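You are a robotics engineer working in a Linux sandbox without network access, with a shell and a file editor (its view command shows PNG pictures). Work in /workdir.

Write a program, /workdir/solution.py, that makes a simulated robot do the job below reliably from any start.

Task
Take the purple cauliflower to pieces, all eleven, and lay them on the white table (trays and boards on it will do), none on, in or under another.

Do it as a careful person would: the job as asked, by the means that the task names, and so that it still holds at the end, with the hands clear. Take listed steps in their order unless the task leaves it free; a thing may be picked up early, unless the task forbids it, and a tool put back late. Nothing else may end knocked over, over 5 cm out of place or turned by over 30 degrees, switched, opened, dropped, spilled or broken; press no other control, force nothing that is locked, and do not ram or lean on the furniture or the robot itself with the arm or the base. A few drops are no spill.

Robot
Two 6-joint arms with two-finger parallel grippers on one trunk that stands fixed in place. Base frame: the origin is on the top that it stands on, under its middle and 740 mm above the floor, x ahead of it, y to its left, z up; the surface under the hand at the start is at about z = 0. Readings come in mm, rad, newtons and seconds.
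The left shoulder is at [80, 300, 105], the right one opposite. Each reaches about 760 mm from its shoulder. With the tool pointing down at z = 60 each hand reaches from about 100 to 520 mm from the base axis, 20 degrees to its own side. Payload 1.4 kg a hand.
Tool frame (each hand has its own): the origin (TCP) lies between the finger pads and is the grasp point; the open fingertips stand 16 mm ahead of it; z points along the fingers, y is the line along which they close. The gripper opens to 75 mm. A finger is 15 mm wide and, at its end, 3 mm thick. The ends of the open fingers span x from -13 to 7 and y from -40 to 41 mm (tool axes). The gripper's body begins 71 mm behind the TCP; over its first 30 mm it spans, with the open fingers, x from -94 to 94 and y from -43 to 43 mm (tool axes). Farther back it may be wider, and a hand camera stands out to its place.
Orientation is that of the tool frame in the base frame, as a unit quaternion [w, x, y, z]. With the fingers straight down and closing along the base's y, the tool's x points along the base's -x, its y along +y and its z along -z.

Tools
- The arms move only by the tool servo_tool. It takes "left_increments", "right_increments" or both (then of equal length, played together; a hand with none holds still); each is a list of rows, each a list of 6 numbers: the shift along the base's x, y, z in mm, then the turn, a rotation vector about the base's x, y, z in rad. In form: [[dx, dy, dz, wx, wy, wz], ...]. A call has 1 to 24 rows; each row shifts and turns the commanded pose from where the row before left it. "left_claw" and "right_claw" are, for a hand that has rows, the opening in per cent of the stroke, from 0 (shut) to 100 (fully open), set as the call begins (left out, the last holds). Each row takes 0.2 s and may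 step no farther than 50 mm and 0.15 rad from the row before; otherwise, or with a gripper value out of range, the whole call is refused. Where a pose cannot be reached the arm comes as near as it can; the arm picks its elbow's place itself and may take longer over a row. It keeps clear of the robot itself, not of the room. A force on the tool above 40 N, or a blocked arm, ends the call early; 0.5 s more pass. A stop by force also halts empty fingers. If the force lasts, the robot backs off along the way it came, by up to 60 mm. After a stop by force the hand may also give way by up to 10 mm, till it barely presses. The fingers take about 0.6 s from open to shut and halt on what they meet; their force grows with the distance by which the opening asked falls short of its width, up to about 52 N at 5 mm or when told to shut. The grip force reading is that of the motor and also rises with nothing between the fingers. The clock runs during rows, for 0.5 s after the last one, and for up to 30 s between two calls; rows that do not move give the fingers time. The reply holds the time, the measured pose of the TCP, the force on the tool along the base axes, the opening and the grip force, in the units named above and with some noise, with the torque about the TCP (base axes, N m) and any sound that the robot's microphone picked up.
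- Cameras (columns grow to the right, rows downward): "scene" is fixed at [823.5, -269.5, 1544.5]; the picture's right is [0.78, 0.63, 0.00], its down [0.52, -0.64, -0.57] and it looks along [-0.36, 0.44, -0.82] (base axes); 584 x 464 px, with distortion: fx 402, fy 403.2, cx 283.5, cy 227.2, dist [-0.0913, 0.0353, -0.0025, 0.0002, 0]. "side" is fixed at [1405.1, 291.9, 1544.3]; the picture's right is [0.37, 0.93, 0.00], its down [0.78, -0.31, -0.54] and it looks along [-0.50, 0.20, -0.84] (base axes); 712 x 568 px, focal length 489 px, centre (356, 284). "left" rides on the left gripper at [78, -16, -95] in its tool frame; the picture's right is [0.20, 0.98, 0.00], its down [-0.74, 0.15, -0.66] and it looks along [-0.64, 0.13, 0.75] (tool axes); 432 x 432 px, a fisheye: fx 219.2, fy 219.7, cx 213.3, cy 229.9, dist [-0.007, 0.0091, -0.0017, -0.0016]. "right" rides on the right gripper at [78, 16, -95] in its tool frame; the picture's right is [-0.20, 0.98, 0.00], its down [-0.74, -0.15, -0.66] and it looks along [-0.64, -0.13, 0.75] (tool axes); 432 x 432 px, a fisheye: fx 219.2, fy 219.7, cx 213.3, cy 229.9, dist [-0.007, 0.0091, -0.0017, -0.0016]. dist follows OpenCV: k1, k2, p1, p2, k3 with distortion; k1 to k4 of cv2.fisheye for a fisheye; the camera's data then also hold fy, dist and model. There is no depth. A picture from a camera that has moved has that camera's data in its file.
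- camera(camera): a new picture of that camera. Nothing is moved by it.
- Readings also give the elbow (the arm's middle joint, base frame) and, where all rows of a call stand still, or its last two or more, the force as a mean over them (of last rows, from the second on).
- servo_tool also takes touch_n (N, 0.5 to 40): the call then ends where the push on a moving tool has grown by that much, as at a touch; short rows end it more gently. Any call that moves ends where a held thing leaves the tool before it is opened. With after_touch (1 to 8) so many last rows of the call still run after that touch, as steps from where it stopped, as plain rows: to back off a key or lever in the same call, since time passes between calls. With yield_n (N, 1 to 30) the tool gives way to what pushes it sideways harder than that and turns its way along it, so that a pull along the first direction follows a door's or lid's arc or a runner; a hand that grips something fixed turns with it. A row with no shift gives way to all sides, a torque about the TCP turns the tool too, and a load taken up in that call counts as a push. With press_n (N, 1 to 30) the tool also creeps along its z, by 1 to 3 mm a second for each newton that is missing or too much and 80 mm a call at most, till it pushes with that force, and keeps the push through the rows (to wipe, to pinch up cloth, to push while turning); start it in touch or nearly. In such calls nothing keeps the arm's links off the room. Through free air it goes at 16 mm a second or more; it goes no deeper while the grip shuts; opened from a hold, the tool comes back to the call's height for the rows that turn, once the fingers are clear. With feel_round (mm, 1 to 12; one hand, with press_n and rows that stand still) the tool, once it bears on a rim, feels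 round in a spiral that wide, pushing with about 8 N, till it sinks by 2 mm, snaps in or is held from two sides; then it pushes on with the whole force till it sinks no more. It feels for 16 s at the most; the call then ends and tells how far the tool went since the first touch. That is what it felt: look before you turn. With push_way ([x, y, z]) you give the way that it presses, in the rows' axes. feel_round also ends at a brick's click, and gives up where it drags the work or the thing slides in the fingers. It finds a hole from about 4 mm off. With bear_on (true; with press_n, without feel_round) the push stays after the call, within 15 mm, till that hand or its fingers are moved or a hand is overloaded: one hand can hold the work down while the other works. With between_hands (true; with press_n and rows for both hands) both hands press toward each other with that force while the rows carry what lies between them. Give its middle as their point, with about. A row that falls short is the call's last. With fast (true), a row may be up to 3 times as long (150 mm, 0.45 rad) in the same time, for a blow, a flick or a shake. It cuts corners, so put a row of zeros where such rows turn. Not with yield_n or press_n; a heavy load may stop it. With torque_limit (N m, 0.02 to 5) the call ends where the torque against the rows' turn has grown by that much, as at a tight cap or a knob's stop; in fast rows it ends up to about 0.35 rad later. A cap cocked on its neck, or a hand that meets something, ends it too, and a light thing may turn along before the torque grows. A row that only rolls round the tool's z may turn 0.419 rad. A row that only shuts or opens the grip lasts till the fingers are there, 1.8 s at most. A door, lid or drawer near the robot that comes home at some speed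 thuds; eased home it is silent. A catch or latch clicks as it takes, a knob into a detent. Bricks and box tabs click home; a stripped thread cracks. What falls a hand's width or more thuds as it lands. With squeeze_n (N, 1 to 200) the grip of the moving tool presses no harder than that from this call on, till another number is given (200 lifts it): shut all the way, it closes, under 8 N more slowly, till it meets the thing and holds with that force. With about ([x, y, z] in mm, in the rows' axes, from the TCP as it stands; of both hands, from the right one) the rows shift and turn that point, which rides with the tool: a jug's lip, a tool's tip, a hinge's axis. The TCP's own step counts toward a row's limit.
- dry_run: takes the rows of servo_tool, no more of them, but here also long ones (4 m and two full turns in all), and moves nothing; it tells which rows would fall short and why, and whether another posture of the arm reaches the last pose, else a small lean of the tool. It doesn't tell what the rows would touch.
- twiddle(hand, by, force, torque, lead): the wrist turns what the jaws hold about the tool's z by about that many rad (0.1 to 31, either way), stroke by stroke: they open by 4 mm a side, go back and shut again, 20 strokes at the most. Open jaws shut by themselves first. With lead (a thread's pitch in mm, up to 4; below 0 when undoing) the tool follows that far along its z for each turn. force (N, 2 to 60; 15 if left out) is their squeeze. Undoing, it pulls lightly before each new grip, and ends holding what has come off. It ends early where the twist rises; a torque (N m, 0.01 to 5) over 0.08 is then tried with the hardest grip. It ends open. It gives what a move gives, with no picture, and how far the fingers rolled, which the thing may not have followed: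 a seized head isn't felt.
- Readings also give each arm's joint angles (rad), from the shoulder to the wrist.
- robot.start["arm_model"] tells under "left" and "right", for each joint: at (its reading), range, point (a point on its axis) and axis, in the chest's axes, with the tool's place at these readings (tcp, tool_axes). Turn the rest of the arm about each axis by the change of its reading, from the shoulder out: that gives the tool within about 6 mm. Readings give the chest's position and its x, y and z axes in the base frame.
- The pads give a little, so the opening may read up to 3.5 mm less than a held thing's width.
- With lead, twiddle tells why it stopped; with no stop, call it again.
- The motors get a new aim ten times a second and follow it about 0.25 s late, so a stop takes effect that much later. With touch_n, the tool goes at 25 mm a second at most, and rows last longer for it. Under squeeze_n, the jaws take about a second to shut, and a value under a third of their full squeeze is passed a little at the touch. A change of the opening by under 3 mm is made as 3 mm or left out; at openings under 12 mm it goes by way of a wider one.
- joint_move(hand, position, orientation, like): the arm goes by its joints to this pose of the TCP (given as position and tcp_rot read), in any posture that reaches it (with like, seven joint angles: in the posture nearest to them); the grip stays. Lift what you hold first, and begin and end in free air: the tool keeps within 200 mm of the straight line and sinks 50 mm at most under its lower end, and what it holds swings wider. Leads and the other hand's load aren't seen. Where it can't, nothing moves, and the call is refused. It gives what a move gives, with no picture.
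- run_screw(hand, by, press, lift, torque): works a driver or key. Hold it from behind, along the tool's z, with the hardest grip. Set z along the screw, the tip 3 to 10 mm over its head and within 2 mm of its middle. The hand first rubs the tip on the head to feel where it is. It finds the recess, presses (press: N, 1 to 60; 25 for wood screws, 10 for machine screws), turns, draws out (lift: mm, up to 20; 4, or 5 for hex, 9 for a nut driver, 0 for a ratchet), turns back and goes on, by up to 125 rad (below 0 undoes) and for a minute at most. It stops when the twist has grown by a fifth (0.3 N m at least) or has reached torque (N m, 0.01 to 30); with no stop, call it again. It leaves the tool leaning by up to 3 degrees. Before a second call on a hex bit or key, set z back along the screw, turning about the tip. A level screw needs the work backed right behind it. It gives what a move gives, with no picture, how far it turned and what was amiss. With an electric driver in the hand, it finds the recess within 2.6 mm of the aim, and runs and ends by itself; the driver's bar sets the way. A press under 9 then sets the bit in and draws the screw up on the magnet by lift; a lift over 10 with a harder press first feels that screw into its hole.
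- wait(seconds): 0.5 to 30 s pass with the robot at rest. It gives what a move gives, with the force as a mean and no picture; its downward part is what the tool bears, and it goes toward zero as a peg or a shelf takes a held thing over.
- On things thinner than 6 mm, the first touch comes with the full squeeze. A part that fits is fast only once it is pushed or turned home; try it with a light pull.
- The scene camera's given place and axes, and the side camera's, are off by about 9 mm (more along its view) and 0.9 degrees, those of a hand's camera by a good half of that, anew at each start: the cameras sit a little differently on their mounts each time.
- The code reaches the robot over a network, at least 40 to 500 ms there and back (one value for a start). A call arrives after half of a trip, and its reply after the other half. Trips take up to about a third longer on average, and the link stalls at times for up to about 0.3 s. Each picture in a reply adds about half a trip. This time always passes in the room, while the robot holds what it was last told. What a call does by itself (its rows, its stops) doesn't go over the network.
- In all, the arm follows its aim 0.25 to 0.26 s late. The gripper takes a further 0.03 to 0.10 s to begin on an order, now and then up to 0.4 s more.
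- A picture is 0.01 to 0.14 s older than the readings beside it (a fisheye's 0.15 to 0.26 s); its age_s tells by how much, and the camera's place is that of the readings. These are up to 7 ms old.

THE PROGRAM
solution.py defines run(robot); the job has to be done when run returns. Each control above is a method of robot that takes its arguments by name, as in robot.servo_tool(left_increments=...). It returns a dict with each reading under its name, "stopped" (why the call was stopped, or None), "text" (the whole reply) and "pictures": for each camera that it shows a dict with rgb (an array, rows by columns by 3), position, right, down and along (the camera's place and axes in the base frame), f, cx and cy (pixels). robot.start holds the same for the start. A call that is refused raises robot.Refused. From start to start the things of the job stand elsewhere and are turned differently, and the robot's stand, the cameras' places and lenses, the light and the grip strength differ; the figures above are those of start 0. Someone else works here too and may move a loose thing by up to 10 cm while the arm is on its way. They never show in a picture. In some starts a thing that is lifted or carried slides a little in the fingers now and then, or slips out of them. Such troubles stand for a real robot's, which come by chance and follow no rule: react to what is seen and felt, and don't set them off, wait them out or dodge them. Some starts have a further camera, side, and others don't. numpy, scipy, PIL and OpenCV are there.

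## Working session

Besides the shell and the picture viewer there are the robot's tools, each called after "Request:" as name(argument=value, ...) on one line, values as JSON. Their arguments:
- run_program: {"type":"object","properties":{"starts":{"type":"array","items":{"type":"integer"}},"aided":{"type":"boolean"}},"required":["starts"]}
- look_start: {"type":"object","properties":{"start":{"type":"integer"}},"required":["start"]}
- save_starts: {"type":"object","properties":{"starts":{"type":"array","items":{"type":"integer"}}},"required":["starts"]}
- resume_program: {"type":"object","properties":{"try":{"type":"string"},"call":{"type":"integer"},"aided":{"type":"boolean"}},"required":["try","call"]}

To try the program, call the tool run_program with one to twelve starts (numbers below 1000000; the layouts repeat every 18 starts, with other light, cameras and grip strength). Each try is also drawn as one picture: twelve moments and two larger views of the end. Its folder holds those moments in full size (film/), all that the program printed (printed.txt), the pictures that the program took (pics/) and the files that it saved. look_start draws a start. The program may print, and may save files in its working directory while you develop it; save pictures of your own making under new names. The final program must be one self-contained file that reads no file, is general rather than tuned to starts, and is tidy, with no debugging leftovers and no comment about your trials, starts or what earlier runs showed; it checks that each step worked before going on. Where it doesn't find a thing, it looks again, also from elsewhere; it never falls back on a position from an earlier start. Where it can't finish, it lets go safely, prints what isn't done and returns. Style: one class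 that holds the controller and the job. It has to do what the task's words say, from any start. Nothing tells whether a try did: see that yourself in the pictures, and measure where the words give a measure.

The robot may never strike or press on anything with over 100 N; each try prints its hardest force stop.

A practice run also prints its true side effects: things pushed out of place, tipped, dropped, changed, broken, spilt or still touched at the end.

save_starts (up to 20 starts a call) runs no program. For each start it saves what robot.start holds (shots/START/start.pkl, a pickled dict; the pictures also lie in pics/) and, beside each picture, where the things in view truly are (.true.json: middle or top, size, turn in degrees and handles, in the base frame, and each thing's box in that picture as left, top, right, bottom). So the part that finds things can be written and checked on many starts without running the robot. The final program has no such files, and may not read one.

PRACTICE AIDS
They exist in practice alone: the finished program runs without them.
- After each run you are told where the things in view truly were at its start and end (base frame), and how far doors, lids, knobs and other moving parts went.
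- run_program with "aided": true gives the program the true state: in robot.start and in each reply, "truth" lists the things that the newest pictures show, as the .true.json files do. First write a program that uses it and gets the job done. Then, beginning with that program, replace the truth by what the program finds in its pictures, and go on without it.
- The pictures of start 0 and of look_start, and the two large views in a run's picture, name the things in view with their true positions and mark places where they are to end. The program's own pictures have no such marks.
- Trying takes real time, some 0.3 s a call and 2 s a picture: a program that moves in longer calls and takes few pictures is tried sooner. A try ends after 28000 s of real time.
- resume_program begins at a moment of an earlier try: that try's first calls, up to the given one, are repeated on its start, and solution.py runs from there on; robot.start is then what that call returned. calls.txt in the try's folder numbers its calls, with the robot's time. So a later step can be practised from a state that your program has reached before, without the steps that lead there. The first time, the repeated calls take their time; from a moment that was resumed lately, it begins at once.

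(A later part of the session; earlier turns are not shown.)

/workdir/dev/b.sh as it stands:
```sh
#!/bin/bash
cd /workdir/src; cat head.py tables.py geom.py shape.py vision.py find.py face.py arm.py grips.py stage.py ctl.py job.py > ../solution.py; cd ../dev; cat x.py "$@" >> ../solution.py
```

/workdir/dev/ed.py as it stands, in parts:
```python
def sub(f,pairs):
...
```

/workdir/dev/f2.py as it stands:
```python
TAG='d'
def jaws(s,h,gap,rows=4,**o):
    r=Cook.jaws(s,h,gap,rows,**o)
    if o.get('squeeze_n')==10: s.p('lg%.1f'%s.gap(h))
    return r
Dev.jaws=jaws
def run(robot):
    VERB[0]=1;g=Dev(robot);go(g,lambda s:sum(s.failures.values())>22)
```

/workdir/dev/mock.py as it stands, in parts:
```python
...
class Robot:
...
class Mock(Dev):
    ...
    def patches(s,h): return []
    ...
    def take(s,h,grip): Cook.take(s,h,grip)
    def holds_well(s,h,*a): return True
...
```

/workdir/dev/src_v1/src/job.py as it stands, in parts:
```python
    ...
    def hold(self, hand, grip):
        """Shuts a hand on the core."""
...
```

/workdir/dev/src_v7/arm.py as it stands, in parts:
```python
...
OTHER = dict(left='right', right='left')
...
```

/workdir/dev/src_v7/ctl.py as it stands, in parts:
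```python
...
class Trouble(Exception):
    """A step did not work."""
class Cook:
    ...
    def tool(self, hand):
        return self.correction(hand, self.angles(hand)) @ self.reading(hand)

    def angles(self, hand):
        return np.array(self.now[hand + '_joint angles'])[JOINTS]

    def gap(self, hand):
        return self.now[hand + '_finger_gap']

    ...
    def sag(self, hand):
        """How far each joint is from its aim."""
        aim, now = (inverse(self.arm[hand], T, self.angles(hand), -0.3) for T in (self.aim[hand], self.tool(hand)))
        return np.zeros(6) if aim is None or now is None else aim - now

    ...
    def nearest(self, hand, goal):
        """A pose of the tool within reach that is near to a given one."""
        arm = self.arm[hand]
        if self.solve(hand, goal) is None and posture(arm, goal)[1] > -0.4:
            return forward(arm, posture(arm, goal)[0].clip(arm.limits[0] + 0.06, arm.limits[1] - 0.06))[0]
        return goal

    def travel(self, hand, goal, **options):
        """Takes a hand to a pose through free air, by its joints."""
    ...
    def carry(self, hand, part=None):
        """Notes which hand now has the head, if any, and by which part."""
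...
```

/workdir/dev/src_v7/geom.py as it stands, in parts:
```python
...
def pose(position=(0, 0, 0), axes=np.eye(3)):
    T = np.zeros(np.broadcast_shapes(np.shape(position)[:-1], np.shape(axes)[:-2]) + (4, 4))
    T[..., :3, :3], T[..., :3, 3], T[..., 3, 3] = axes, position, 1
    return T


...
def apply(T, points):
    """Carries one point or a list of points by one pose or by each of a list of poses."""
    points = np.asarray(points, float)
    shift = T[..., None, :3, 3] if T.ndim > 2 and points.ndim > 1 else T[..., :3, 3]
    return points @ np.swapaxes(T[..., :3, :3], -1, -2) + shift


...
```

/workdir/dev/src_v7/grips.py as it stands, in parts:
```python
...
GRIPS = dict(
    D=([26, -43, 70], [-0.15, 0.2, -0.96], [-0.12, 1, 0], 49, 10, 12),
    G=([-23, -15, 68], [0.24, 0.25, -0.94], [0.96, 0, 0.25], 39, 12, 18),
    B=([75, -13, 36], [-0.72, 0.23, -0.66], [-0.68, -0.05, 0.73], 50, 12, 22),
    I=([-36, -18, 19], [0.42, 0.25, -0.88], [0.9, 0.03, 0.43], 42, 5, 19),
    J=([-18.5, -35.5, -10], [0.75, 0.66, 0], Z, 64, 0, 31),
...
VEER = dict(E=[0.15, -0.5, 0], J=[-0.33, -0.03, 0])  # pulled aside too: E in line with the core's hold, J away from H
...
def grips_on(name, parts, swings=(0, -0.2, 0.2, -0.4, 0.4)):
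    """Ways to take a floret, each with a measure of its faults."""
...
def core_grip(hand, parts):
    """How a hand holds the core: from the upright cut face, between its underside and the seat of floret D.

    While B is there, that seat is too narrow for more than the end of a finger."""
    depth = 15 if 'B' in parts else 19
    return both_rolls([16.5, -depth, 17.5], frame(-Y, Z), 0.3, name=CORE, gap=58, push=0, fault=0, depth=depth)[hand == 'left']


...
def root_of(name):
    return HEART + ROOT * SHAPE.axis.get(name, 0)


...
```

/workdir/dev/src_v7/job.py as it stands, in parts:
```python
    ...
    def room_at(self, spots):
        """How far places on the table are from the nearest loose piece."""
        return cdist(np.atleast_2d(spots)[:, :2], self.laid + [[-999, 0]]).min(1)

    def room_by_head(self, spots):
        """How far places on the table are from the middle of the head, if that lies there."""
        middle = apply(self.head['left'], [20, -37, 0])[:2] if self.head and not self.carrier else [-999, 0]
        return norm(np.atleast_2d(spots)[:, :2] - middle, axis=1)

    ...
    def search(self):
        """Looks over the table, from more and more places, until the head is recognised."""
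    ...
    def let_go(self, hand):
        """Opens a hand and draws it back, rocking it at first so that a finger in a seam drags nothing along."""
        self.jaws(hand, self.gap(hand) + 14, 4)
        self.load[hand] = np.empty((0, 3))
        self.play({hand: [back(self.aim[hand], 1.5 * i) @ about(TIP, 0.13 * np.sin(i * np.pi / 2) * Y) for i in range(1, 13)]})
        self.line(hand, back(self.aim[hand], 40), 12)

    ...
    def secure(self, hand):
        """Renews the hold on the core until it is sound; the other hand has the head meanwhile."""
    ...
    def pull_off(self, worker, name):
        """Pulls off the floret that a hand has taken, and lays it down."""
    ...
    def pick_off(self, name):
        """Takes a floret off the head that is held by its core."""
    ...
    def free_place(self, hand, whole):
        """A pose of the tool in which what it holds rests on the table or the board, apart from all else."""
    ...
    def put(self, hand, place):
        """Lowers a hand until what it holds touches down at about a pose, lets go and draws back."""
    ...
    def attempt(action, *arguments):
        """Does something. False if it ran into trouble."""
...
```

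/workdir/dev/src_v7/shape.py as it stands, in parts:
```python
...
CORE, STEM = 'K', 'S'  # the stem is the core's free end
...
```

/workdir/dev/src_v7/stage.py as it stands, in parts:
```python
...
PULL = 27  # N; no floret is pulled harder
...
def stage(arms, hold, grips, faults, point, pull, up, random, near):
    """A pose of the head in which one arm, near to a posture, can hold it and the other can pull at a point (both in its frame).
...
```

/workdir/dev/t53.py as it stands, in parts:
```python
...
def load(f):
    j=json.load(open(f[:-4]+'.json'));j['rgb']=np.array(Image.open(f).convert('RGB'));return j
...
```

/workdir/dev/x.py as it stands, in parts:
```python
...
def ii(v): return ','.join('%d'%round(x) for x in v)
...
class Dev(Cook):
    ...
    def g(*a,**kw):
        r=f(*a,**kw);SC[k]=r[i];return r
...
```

View /workdir/runs/152_start125/film.png

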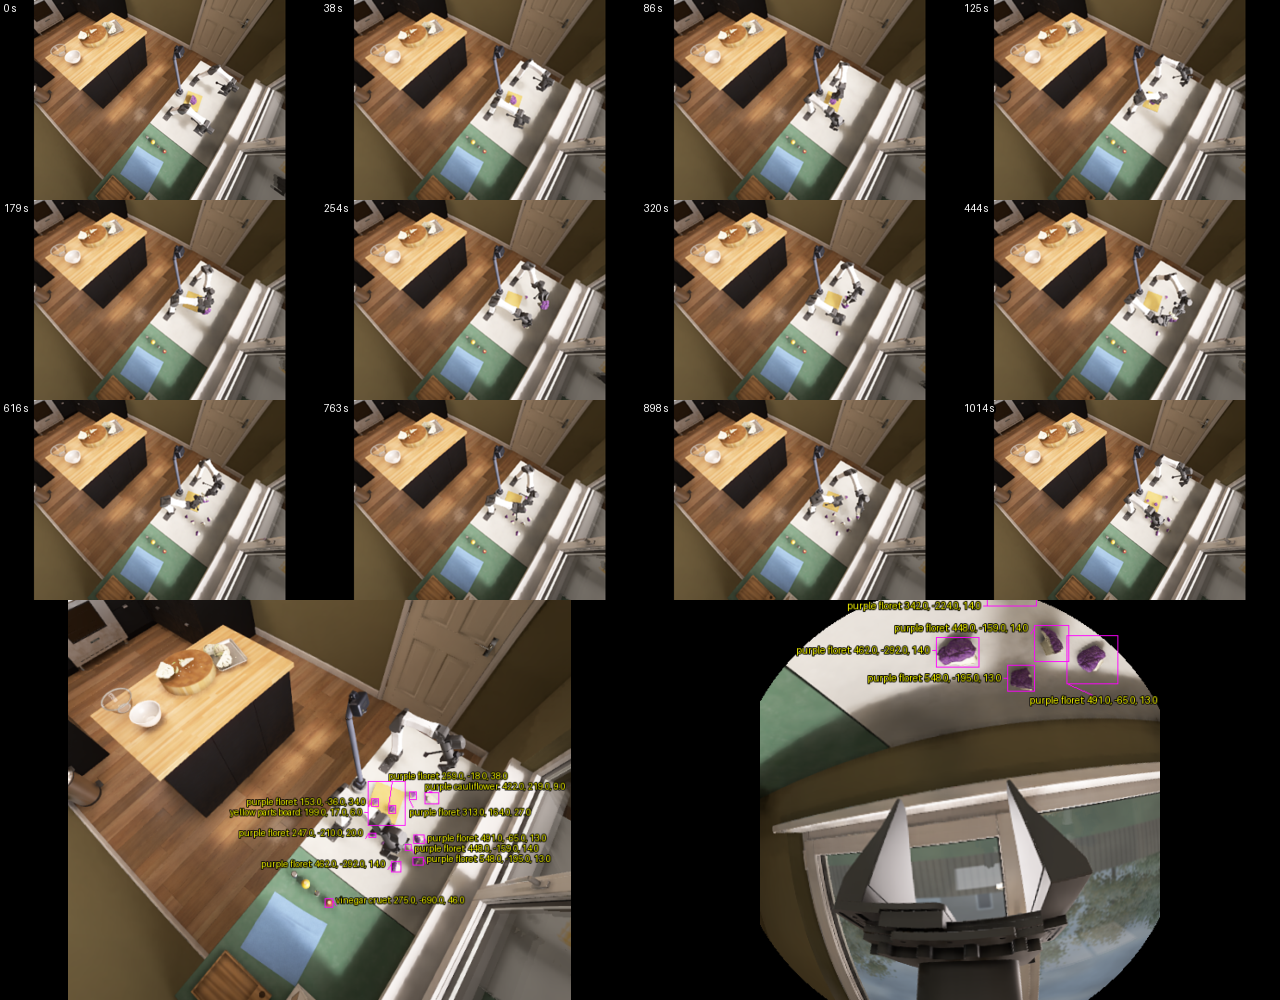

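```bash
cd /workdir; cat dev/t28b.py; cat dev/ed.py; cat dev/lg.sh; grep -oh "^@[0-9]* t[0-9]* [A-K]*:.*SECURE.*" runs/1{49,50,51}_start*/printed.txt | python3 -c "
import sys,re,collections
c=collections.Counter()
for l in sys.stdin:
    m=re.search(r'\| ([A-K])[lr] f',l); up=re.findall(r'up(-?[0-9.]+)',l)
    tail=l.split('SECURE',1)[1]
    bad='Trouble' in tail
    print(m.group(1) if m else '?', up[-1] if up else '', 'BAD '+tail.split('Trouble:')[1][:40].strip() if bad else '', 'thud' if 'thud' in tail else '', 'HOLD' if 'HOLD' in l.split('SECURE')[0] else '')
" | sort | uniq -c
```

```text
exec(open('dev/mock.py').read().split("if __name__")[0])
order=''.join(GRIPS)
r=Robot(0);g=Mock(r)
for name in sys.argv[1]:
  parts=order[order.index(name):]+'K'
  for holder in ('left','right'):
    for veer in ((0,1) if name in VEER else (0,)):
      for up in (1,3):
        grs=grips_on(name,parts)
        arms=[g.arm[holder],g.arm[OTHER[holder]]]
        print(name,holder,'veer',veer,'up',up,end=': ')
        for seed in range(3):
            pull=PULL*(Z+np.array(VEER.get(name,0)))
            T,k,c=stage(arms,core_grip(holder,parts).pose,np.array([x.pose for x in grs]),np.array([x.fault for x in grs]),root_of(name),pull if veer else PULL*Z,up*Z,np.random.default_rng(seed),g.angles(holder));gr=grs[k]
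            lag=[np.abs(strain(a,posture(a,T@P)[0],apply(T,root_of(name)),T[:3,:3]@pull)).max() for a,P in zip(arms,(core_grip(holder,parts).pose,gr.pose))]
            print('[f%.1f c%.1f lag%.2f %s up%.1f]'%(gr.fault,c,max(lag),ii(T[:3,3]),T[2,2]),end=' ')
        print()
def sub(f,pairs):
    f=f if '.' in f else '/workdir/src/%s.py'%f
    s=open(f).read()
    for a,b in pairs:
        if isinstance(a,tuple): i=s.index(a[0]);a=s[i:s.index(a[1],i)] if a[1] else s[i:]
        assert a in s,(f,a)
        s=s.replace(a,b)
    open(f,'w').write(s)
#!/bin/bash
# lg.sh run "starts" [all]
for s in $2; do echo "== $s $(head -1 runs/$1_start$s/printed.txt)"; grep -v '^$' runs/$1_start$s/printed.txt | sed "s/lg3[0-9.]* | //" | sed 's/took [^|]*| //; s/ | /|/g; s/Trouble: the/T:/; s/ t[0-9]* / /; s/STOP row . (\(.\)[a-z]* hand): held thing left tool/LEFT\1/g; s/STOP row . (\(.\)[a-z]* hand): arm was blocked/BLOCKED\1/g; s/ 0,0,0 0° BAD/!/g; s/pull True /+/; s/pull False F0 /-/; s/see \([lr]\) /\1/g' | if [ -z "$3" ]; then grep -E 'T:|Trouble|BLOCKED|LEFT|thud|CENSUS|BACK|TURN|CRASH|END|Not done|Error'; else cat; fi | cut -c1-${W:-260}; done
      1 A 0.1   HOLD
      2 A 0.3   HOLD
      1 A 0.8   HOLD
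      1 C 0.1   HOLD
      1 E 0.9   
      1 E 0.9 BAD the floret does not come off  HOLD
      1 F 0.2 BAD a pose is out of reach  HOLD
      1 F 1.0   HOLD
      1 H 0.4   HOLD
      1 I 0.0   HOLD
      1 I 0.3 BAD the arm did not arrive  HOLD
      1 I 0.4   
      2 I 0.4   HOLD
      4 J 0.2   
      1 J 0.2 BAD the floret does not come off  
      1 J 0.2 BAD the hold on the core is not sound  
      2 J 0.3   
      1 J 0.3 BAD the floret does not come off thud 
      2 J 0.4   
      1 J 0.4 BAD the head swings in the fingers thud 
      3 J 0.5   
      2 J 0.6   
      2 J 0.7   
      2 J 0.8   
      7 J 0.9   
      1 J 0.9  thud 
      1 J 0.9 BAD the floret does not come off  
      1 J 0.9 BAD the head swings in the fingers  
      1 K 0.6   HOLD
      1 K 0.9   HOLD
      2 K 1.0   HOLD
      1 K 1.0 BAD a pose is out of reach  HOLD
```

```bash
cd /workdir; sed -i 's/for up in (1,3):/for up in (1,5):/' dev/t28b.py; bash dev/b.sh f2.py; time python3 dev/t28b.py JHFA; grep -oh "^@[0-9]* t[0-9]* [A-K]*:.*SECURE.*" runs/1{49,50,51}_start*/printed.txt | grep -E "up0.9.*SECURE.*(thud|Trouble)" | cut -c1-420
```

```text
J left veer 0 up 1: [f9.3 c18.9 lag0.50 470,-102,245 up0.7] [f6.4 c19.0 lag0.53 519,-43,216 up0.4] [f9.3 c19.0 lag0.50 502,-62,255 up0.7] 
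J left veer 0 up 5: [f9.3 c21.2 lag0.51 393,195,248 up0.8] [f9.3 c21.1 lag0.51 470,-95,264 up0.7] [f9.3 c21.2 lag0.52 472,-90,269 up0.7] 
J left veer 1 up 1: [f9.3 c20.8 lag0.42 289,52,414 up0.4] [f9.3 c21.2 lag0.40 305,11,406 up0.5] [f9.3 c20.9 lag0.45 397,216,290 up0.9] 
J left veer 1 up 5: [f9.3 c21.4 lag0.45 437,208,267 up0.9] [f9.3 c21.9 lag0.45 445,172,295 up0.9] [f9.3 c21.3 lag0.45 412,197,281 up0.9] 
J right veer 0 up 1: [f6.4 c12.4 lag0.54 419,-27,140 up0.1] [f6.4 c12.4 lag0.54 422,25,141 up0.2] [f6.4 c12.3 lag0.54 419,-25,144 up0.2] 
J right veer 0 up 5: [f6.4 c25.6 lag0.54 380,51,145 up0.3] [f7.8 c25.5 lag0.54 371,23,142 up0.3] [f7.8 c25.6 lag0.55 345,23,145 up0.3] 
J right veer 1 up 1: [f6.4 c15.8 lag0.49 492,-19,155 up-0.1] [f6.4 c15.8 lag0.49 485,-40,154 up-0.1] [f6.4 c15.8 lag0.48 487,72,162 up-0.1] 
J right veer 1 up 5: [f7.8 c33.9 lag0.50 437,10,172 up0.2] [f7.8 c34.0 lag0.50 443,-10,170 up0.2] [f7.8 c34.1 lag0.50 447,-6,168 up0.2] 
H left veer 0 up 1: [f0.0 c8.2 lag0.49 329,13,176 up0.4] [f0.0 c8.3 lag0.49 314,41,180 up0.4] [f0.0 c8.2 lag0.49 316,13,178 up0.4] 
H left veer 0 up 5: [f0.0 c12.9 lag0.46 341,24,297 up0.7] [f0.0 c13.0 lag0.46 380,9,293 up0.7] [f0.0 c12.8 lag0.47 349,14,305 up0.7] 
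H right veer 0 up 1: [f0.0 c11.4 lag0.46 224,-8,341 up0.9] [f0.0 c11.6 lag0.46 227,-7,354 up0.9] [f4.1 c12.7 lag0.41 240,-26,300 up0.9] 
H right veer 0 up 5: [f0.0 c11.7 lag0.42 226,-50,387 up0.8] [f4.1 c12.9 lag0.42 239,-21,298 up0.9] [f4.1 c12.8 lag0.43 236,-24,278 up1.0] 
F left veer 0 up 1: [f1.8 c9.8 lag0.48 313,37,246 up0.5] [f1.8 c9.8 lag0.48 354,27,247 up0.5] [f1.8 c9.7 lag0.48 327,26,227 up0.5] 
F left veer 0 up 5: [f3.5 c10.8 lag0.42 263,27,249 up1.0] [f3.5 c10.8 lag0.43 258,34,241 up1.0] [f3.5 c10.8 lag0.43 260,44,244 up1.0] 
F right veer 0 up 1: [f0.0 c6.8 lag0.41 361,-25,247 up0.9] [f0.0 c6.7 lag0.40 341,-27,253 up0.9] [f0.0 c6.8 lag0.40 365,-32,248 up0.9] 
F right veer 0 up 5: [f0.0 c6.9 lag0.42 359,-15,247 up0.9] [f0.0 c6.9 lag0.43 347,-34,242 up0.9] [f0.0 c6.9 lag0.41 362,-65,243 up0.9] 
A left veer 0 up 1: [f0.0 c4.9 lag0.43 305,36,119 up0.2] [f0.0 c4.9 lag0.44 303,80,124 up0.2] [f0.0 c4.9 lag0.43 316,58,123 up0.2] 
A left veer 0 up 5: [f4.9 c17.9 lag0.46 233,69,167 up0.5] [f1.8 c18.3 lag0.48 278,30,143 up0.4] [f0.7 c14.3 lag0.44 222,78,145 up0.5] 
A right veer 0 up 1: [f0.0 c5.8 lag0.44 371,0,183 up0.7] [f0.0 c6.0 lag0.44 372,-30,181 up0.7] [f0.0 c6.1 lag0.45 361,3,193 up0.7] 
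A right veer 0 up 5: [f0.0 c6.9 lag0.36 417,-22,216 up0.9] [f0.0 c6.8 lag0.37 417,8,227 up0.9] [f0.0 c6.8 lag0.35 419,-15,219 up0.9] 
@305 t676 CEFK: HOLD 0.48 -10,8,8 -13,38,-4° g30.4 | st8 242,69,209 up0.9 | Er f0.4 s1 | see r 0.69 6,-4,6 0°  | <snap> | 7,-50,40/35,-29,47 g33 | g29 | SECURE | see l 0.64 -1,-11,-11 15°  | HOLD 0.64 -5,-3,5 7,-2,-2° g36.5 | HOLD 0.57 4,1,-2 -8,0,0° g34.2 | STOP row 4 (left hand): arm was blocked | pull False F25 (23:25) g28,34 | Trouble: the floret does not come off
@188 t380 ACEFHJK: hold 0.80 -2,-1,1 -3,0,-2° g36.1 | st20 388,150,254 up0.9 | Jr f11.4 s-1 | -21,-33,2/-22,-33,47 g42 | g41 | SECURE | lg35.6 | HOLD 0.73 -12,-1,4 0,-2,0° g34.3 | lg36.1 | HOLD 0.72 -7,-2,-2 1,-3,0° g35.2 | <pop> | <pop, thud, thud> | pull True F22 (20:20) g34,35 | lay 532,-104 | 
@198 t485 ACEFHJK: hold 0.60 -1,0,2 -2,2,-3° g36.6 | st20 380,122,252 up0.9 | Jr f11.4 s-1 | -19,-33,1/-19,-33,47 g42 | g40 | SECURE | lg37.5 | hold 0.53 2,-3,0 -1,1,0° g36.9 | <pop> | STOP row 18 (right hand): arm was blocked (hand on something outside) | pull False F14 (10:10) wig g34,37 | Trouble: the floret does not come off
@209 t494 ACEFHJK: hold 0.76 -4,-1,-1 -3,-15,-4° g36.6 | st24 379,55,428 up0.9 | Jr f7.8 s-1 | PINCH 30,35 | -14,-37,4/-14,-36,42 g35 | g37 | SECURE | STOP row 2 (right hand): held thing left tool | see l 0.49 -8,-5,-7 22°  | Trouble: the head swings in the fingers
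real	1m31.165s
user	1m27.009s
sys	0m1.691s
```

```bash
cd /workdir; python3 - <<'E'
import sys;sys.path.insert(0,'dev')
from ed import sub
sub('job',[
("def present(self, grips, pull=0 * Z, again=True):","def present(self, grips, pull=0 * Z, upright=1, again=True):"),
("up = (5 if self.loose else 1) * Z if self.held == CORE","up = (5 if self.loose else upright) * Z if self.held == CORE"),
("return self.present(grips, pull, False)","return self.present(grips, pull, upright, False)"),
(("    def pick_off(self, name):","    # -- laying down"),'''    def pick_off(self, name):
        """Takes a floret off the head that is held by its core. A hold that is not sound is renewed first."""
        holder, worker, grips = self.carrier, OTHER[self.carrier], grips_on(name, self.parts)
        sound = self.holds_well(holder, 2.6 if name in 'JE' else 1.8) and self.failures[name] % 3 < 2
        sound &= 'J' in self.parts or self.hold.depth == core_grip(holder, self.parts).depth
        heavy = not sound and not self.loose and name in 'JH'  # hung from these, it swings unless it is upright
        pull = PULL * (Z + (VEER[name] if name == 'E' else 0))
        self.take(worker, self.present(grips, 0 * Z, 10) if heavy else self.present(grips, pull))
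        if not sound and not self.loose:
            self.carry(worker, name)
            self.secure(holder)
            if heavy and not self.loose:
                self.let_go(worker)
                self.take(worker, self.present(grips, pull))
        self.pull_off(worker, name)

'''),
(("        for _ in range(3):\n            place = self.free_place","    def put(self"),'''        for _ in range(3):
            place = self.free_place(hand, whole)
            lookout = self.nearest(hand, place @ pose([-78, 0, -130]))  # from where the load does not hide the place
            if not self.attempt(self.travel, hand, lookout):
                self.travel(hand, pose(70 * Z) @ place)
            strays = [spot[:2] for spot, _ in self.patches(hand) if self.room_at(spot) > 45 and self.room_by_head(spot) > 90]
            self.laid += strays
            if cdist(strays + [[-999, 0]], [apply(place, self.load[hand].mean(0))[:2]]).min() > 75:
                break
        self.travel(hand, pose(70 * Z) @ place)
        if self.gap(hand) < 8:
            raise Trouble('the piece fell out of the fingers')
        self.put(hand, place)

'''),
])
sub('ctl',[
("        arm, start, lead = self.arm[hand], self.tool(hand), self.sag(hand)\n","        arm, start, lead = self.arm[hand], self.tool(hand), self.sag(hand).clip(-self.play_of(hand), self.play_of(hand))\n"),
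("    def loaded(self, hand",'''    def play_of(self, hand):
        """How far friction and weight can keep a joint from its aim. More than that, and the arm leans on something."""
        return 0.12 if len(self.load[hand]) else 0.06

    def loaded(self, hand'''),
("> (0.12 if len(self.load[hand]) else 0.06):","> self.play_of(hand):"),
])
E
sed -i 's/play_of/most_sag/g' src/ctl.py
cat > dev/t40.py <<'E'
exec(open('dev/mock.py').read().split("if __name__")[0])
order=''.join(GRIPS)
r=Robot(0);g=Mock(r)
for name in sys.argv[1]:
  parts=order[order.index(name):]+'K'
  for holder in ('left','right'):
      for up in (5,10):
        grs=grips_on(name,parts)
        arms=[g.arm[holder],g.arm[OTHER[holder]]]
        print(name,holder,'up',up,end=': ')
        for seed in range(3):
            T,k,c=stage(arms,core_grip(holder,parts).pose,np.array([x.pose for x in grs]),np.array([x.fault for x in grs]),root_of(name),0*Z,up*Z,np.random.default_rng(seed),g.angles(holder));gr=grs[k]
            print('[f%.1f c%.1f %s up%.2f]'%(gr.fault,c,ii(T[:3,3]),T[2,2]),end=' ')
        print()
E
bash dev/b.sh f2.py; python3 dev/t40.py JH & (time python3 dev/mock.py 1 | tail -15 | cut -c1-250); wait
```

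```text
@64 t153 ABCEFGHIJK: st3 335,-29,111 up1.0 | K l f0.0 s1  | 
@83 t193 ABCEFGHIJK: st5 360,58,176 up0.3 | G r f0.0 s1  | lay 480,-249 | 
@109 t257 ABCEFHIJK: st5 354,61,118 up0.4 | B r f0.0 s-1  | lay 381,-210 | 
@138 t326 ACEFHIJK: st10 274,16,187 up0.5 | I r f0.4 s1  | lay 522,-150 | 
@160 t375 ACEFHJK: st19 487,-93,255 up0.6 | J r f9.3 s-1  | lay 566,-250 | 
@185 t430 ACEFHK: st1 314,16,176 up1.0 | H r f0.0 s1  | SECURE | st8 302,16,172 up0.4 | H r f0.0 s1  | lay 286,-252 | 
@239 t549 ACEFK: st4 268,75,190 up0.6 | E r f0.4 s1  | lay 424,-103 | 
@263 t602 ACFK: st10 306,50,243 up0.5 | F r f1.8 s1  | lay 466,30 | 
@287 t658 ACK: st7 410,-9,128 up0.1 | C r f0.4 s1  | lay 347,-28 | 
@312 t716 AK: st5 314,62,107 up0.2 | A r f0.0 s1  | lay 327,-127 | 
@337 t771 K: INSPECT | st0 315,11,91 up0.9 | 
@341 t783 K: 
@342 t786 K: lay 429,223 | SURVEY | look right 260,-150 | look right 480,-150 | look left 480,150 | look left 260,150 | look left 180,20 | look right 580,-20 | look right 380,-290 | look left 380,290 | Not sure: only 1 of the 10 florets are seen lyin

end K t842 cpu22
J left up 5: [f6.4 c7.4 363,29,116 up0.95] [f6.4 c7.4 354,20,116 up0.95] [f6.4 c7.4 358,23,121 up0.96] 
J left up 10: [f6.4 c7.4 364,27,127 up0.98] [f6.4 c7.4 370,19,121 up0.98] [f6.4 c7.4 376,20,121 up0.99] 
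J right up 5: [f7.8 c20.2 351,33,124 up0.42] [f6.4 c19.8 341,-15,136 up0.38] [f6.4 c19.6 355,6,134 up0.37] 
J right up 10: [f7.8 c37.2 237,-22,116 up0.62] [f7.8 c37.5 268,0,119 up0.61] [f7.8 c37.4 281,-6,122 up0.60] 
H left up 5: [f0.0 c1.2 324,24,144 up0.98] [f0.0 c1.2 311,46,140 up0.97] [f0.0 c1.3 327,23,162 up0.99] 
H left up 10: [f0.0 c1.2 320,23,145 up0.98] [f0.0 c1.4 356,35,168 up0.96] [f0.0 c1.4 342,19,169 up1.00] 
H right up 5: [f0.0 c5.5 209,-41,323 up0.90] [f0.0 c5.4 220,-25,348 up0.85] [f0.0 c5.2 219,-34,333 up0.89] 
H right up 10: [f4.1 c7.8 230,-29,268 up0.98] [f0.0 c5.9 192,-54,327 up0.91] [f0.0 c6.4 216,-10,320 up0.91] 
real	0m23.104s
user	0m22.508s
sys	0m0.367s
```

```bash
cd /workdir; python3 - <<'E'
import sys;sys.path.insert(0,'dev')
from ed import sub
sub('job',[
("upright=1, again=True","upright=False, again=True"),
("(5 if self.loose else upright) * Z","(5 if self.loose or upright else 1) * Z"),
("self.present(grips, 0 * Z, 10) if heavy","self.present(grips, 0 * Z, heavy) if heavy"),
("        pull = PULL * (Z + (VEER[name] if name == 'E' else 0))\n        self.take(worker, self.present(grips, 0 * Z, heavy) if heavy else self.present(grips, pull))",
 "        pull = PULL * (Z + (VEER[name] if name == 'E' else 0))\n        self.take(worker, self.present(grips, 0 * Z if heavy else pull, heavy))"),
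])
E
bash dev/b.sh f2.py; python3 dev/mock.py 1 | tail -9 | cut -c1-150
```

```text
@240 t550 ACEFK: st4 274,79,188 up0.6 | E r f0.4 s1  | lay 439,-77 | 
@264 t606 ACFK: st10 288,26,239 up0.5 | F r f1.8 s1  | lay 338,-131 | 
@290 t665 ACK: st7 411,21,126 up0.1 | C r f0.4 s1  | lay 366,-6 | 
@315 t724 AK: st5 307,24,102 up0.2 | A r f0.0 s1  | lay 259,-55 | 
@340 t779 K: INSPECT | st0 324,6,92 up0.9 | 
@344 t791 K: 
@345 t794 K: lay 434,244 | SURVEY | look right 260,-150 | look right 480,-150 | look left 480,150 | look left 260,150 | look left 180,20 | look right 

end K t850 cpu25
```

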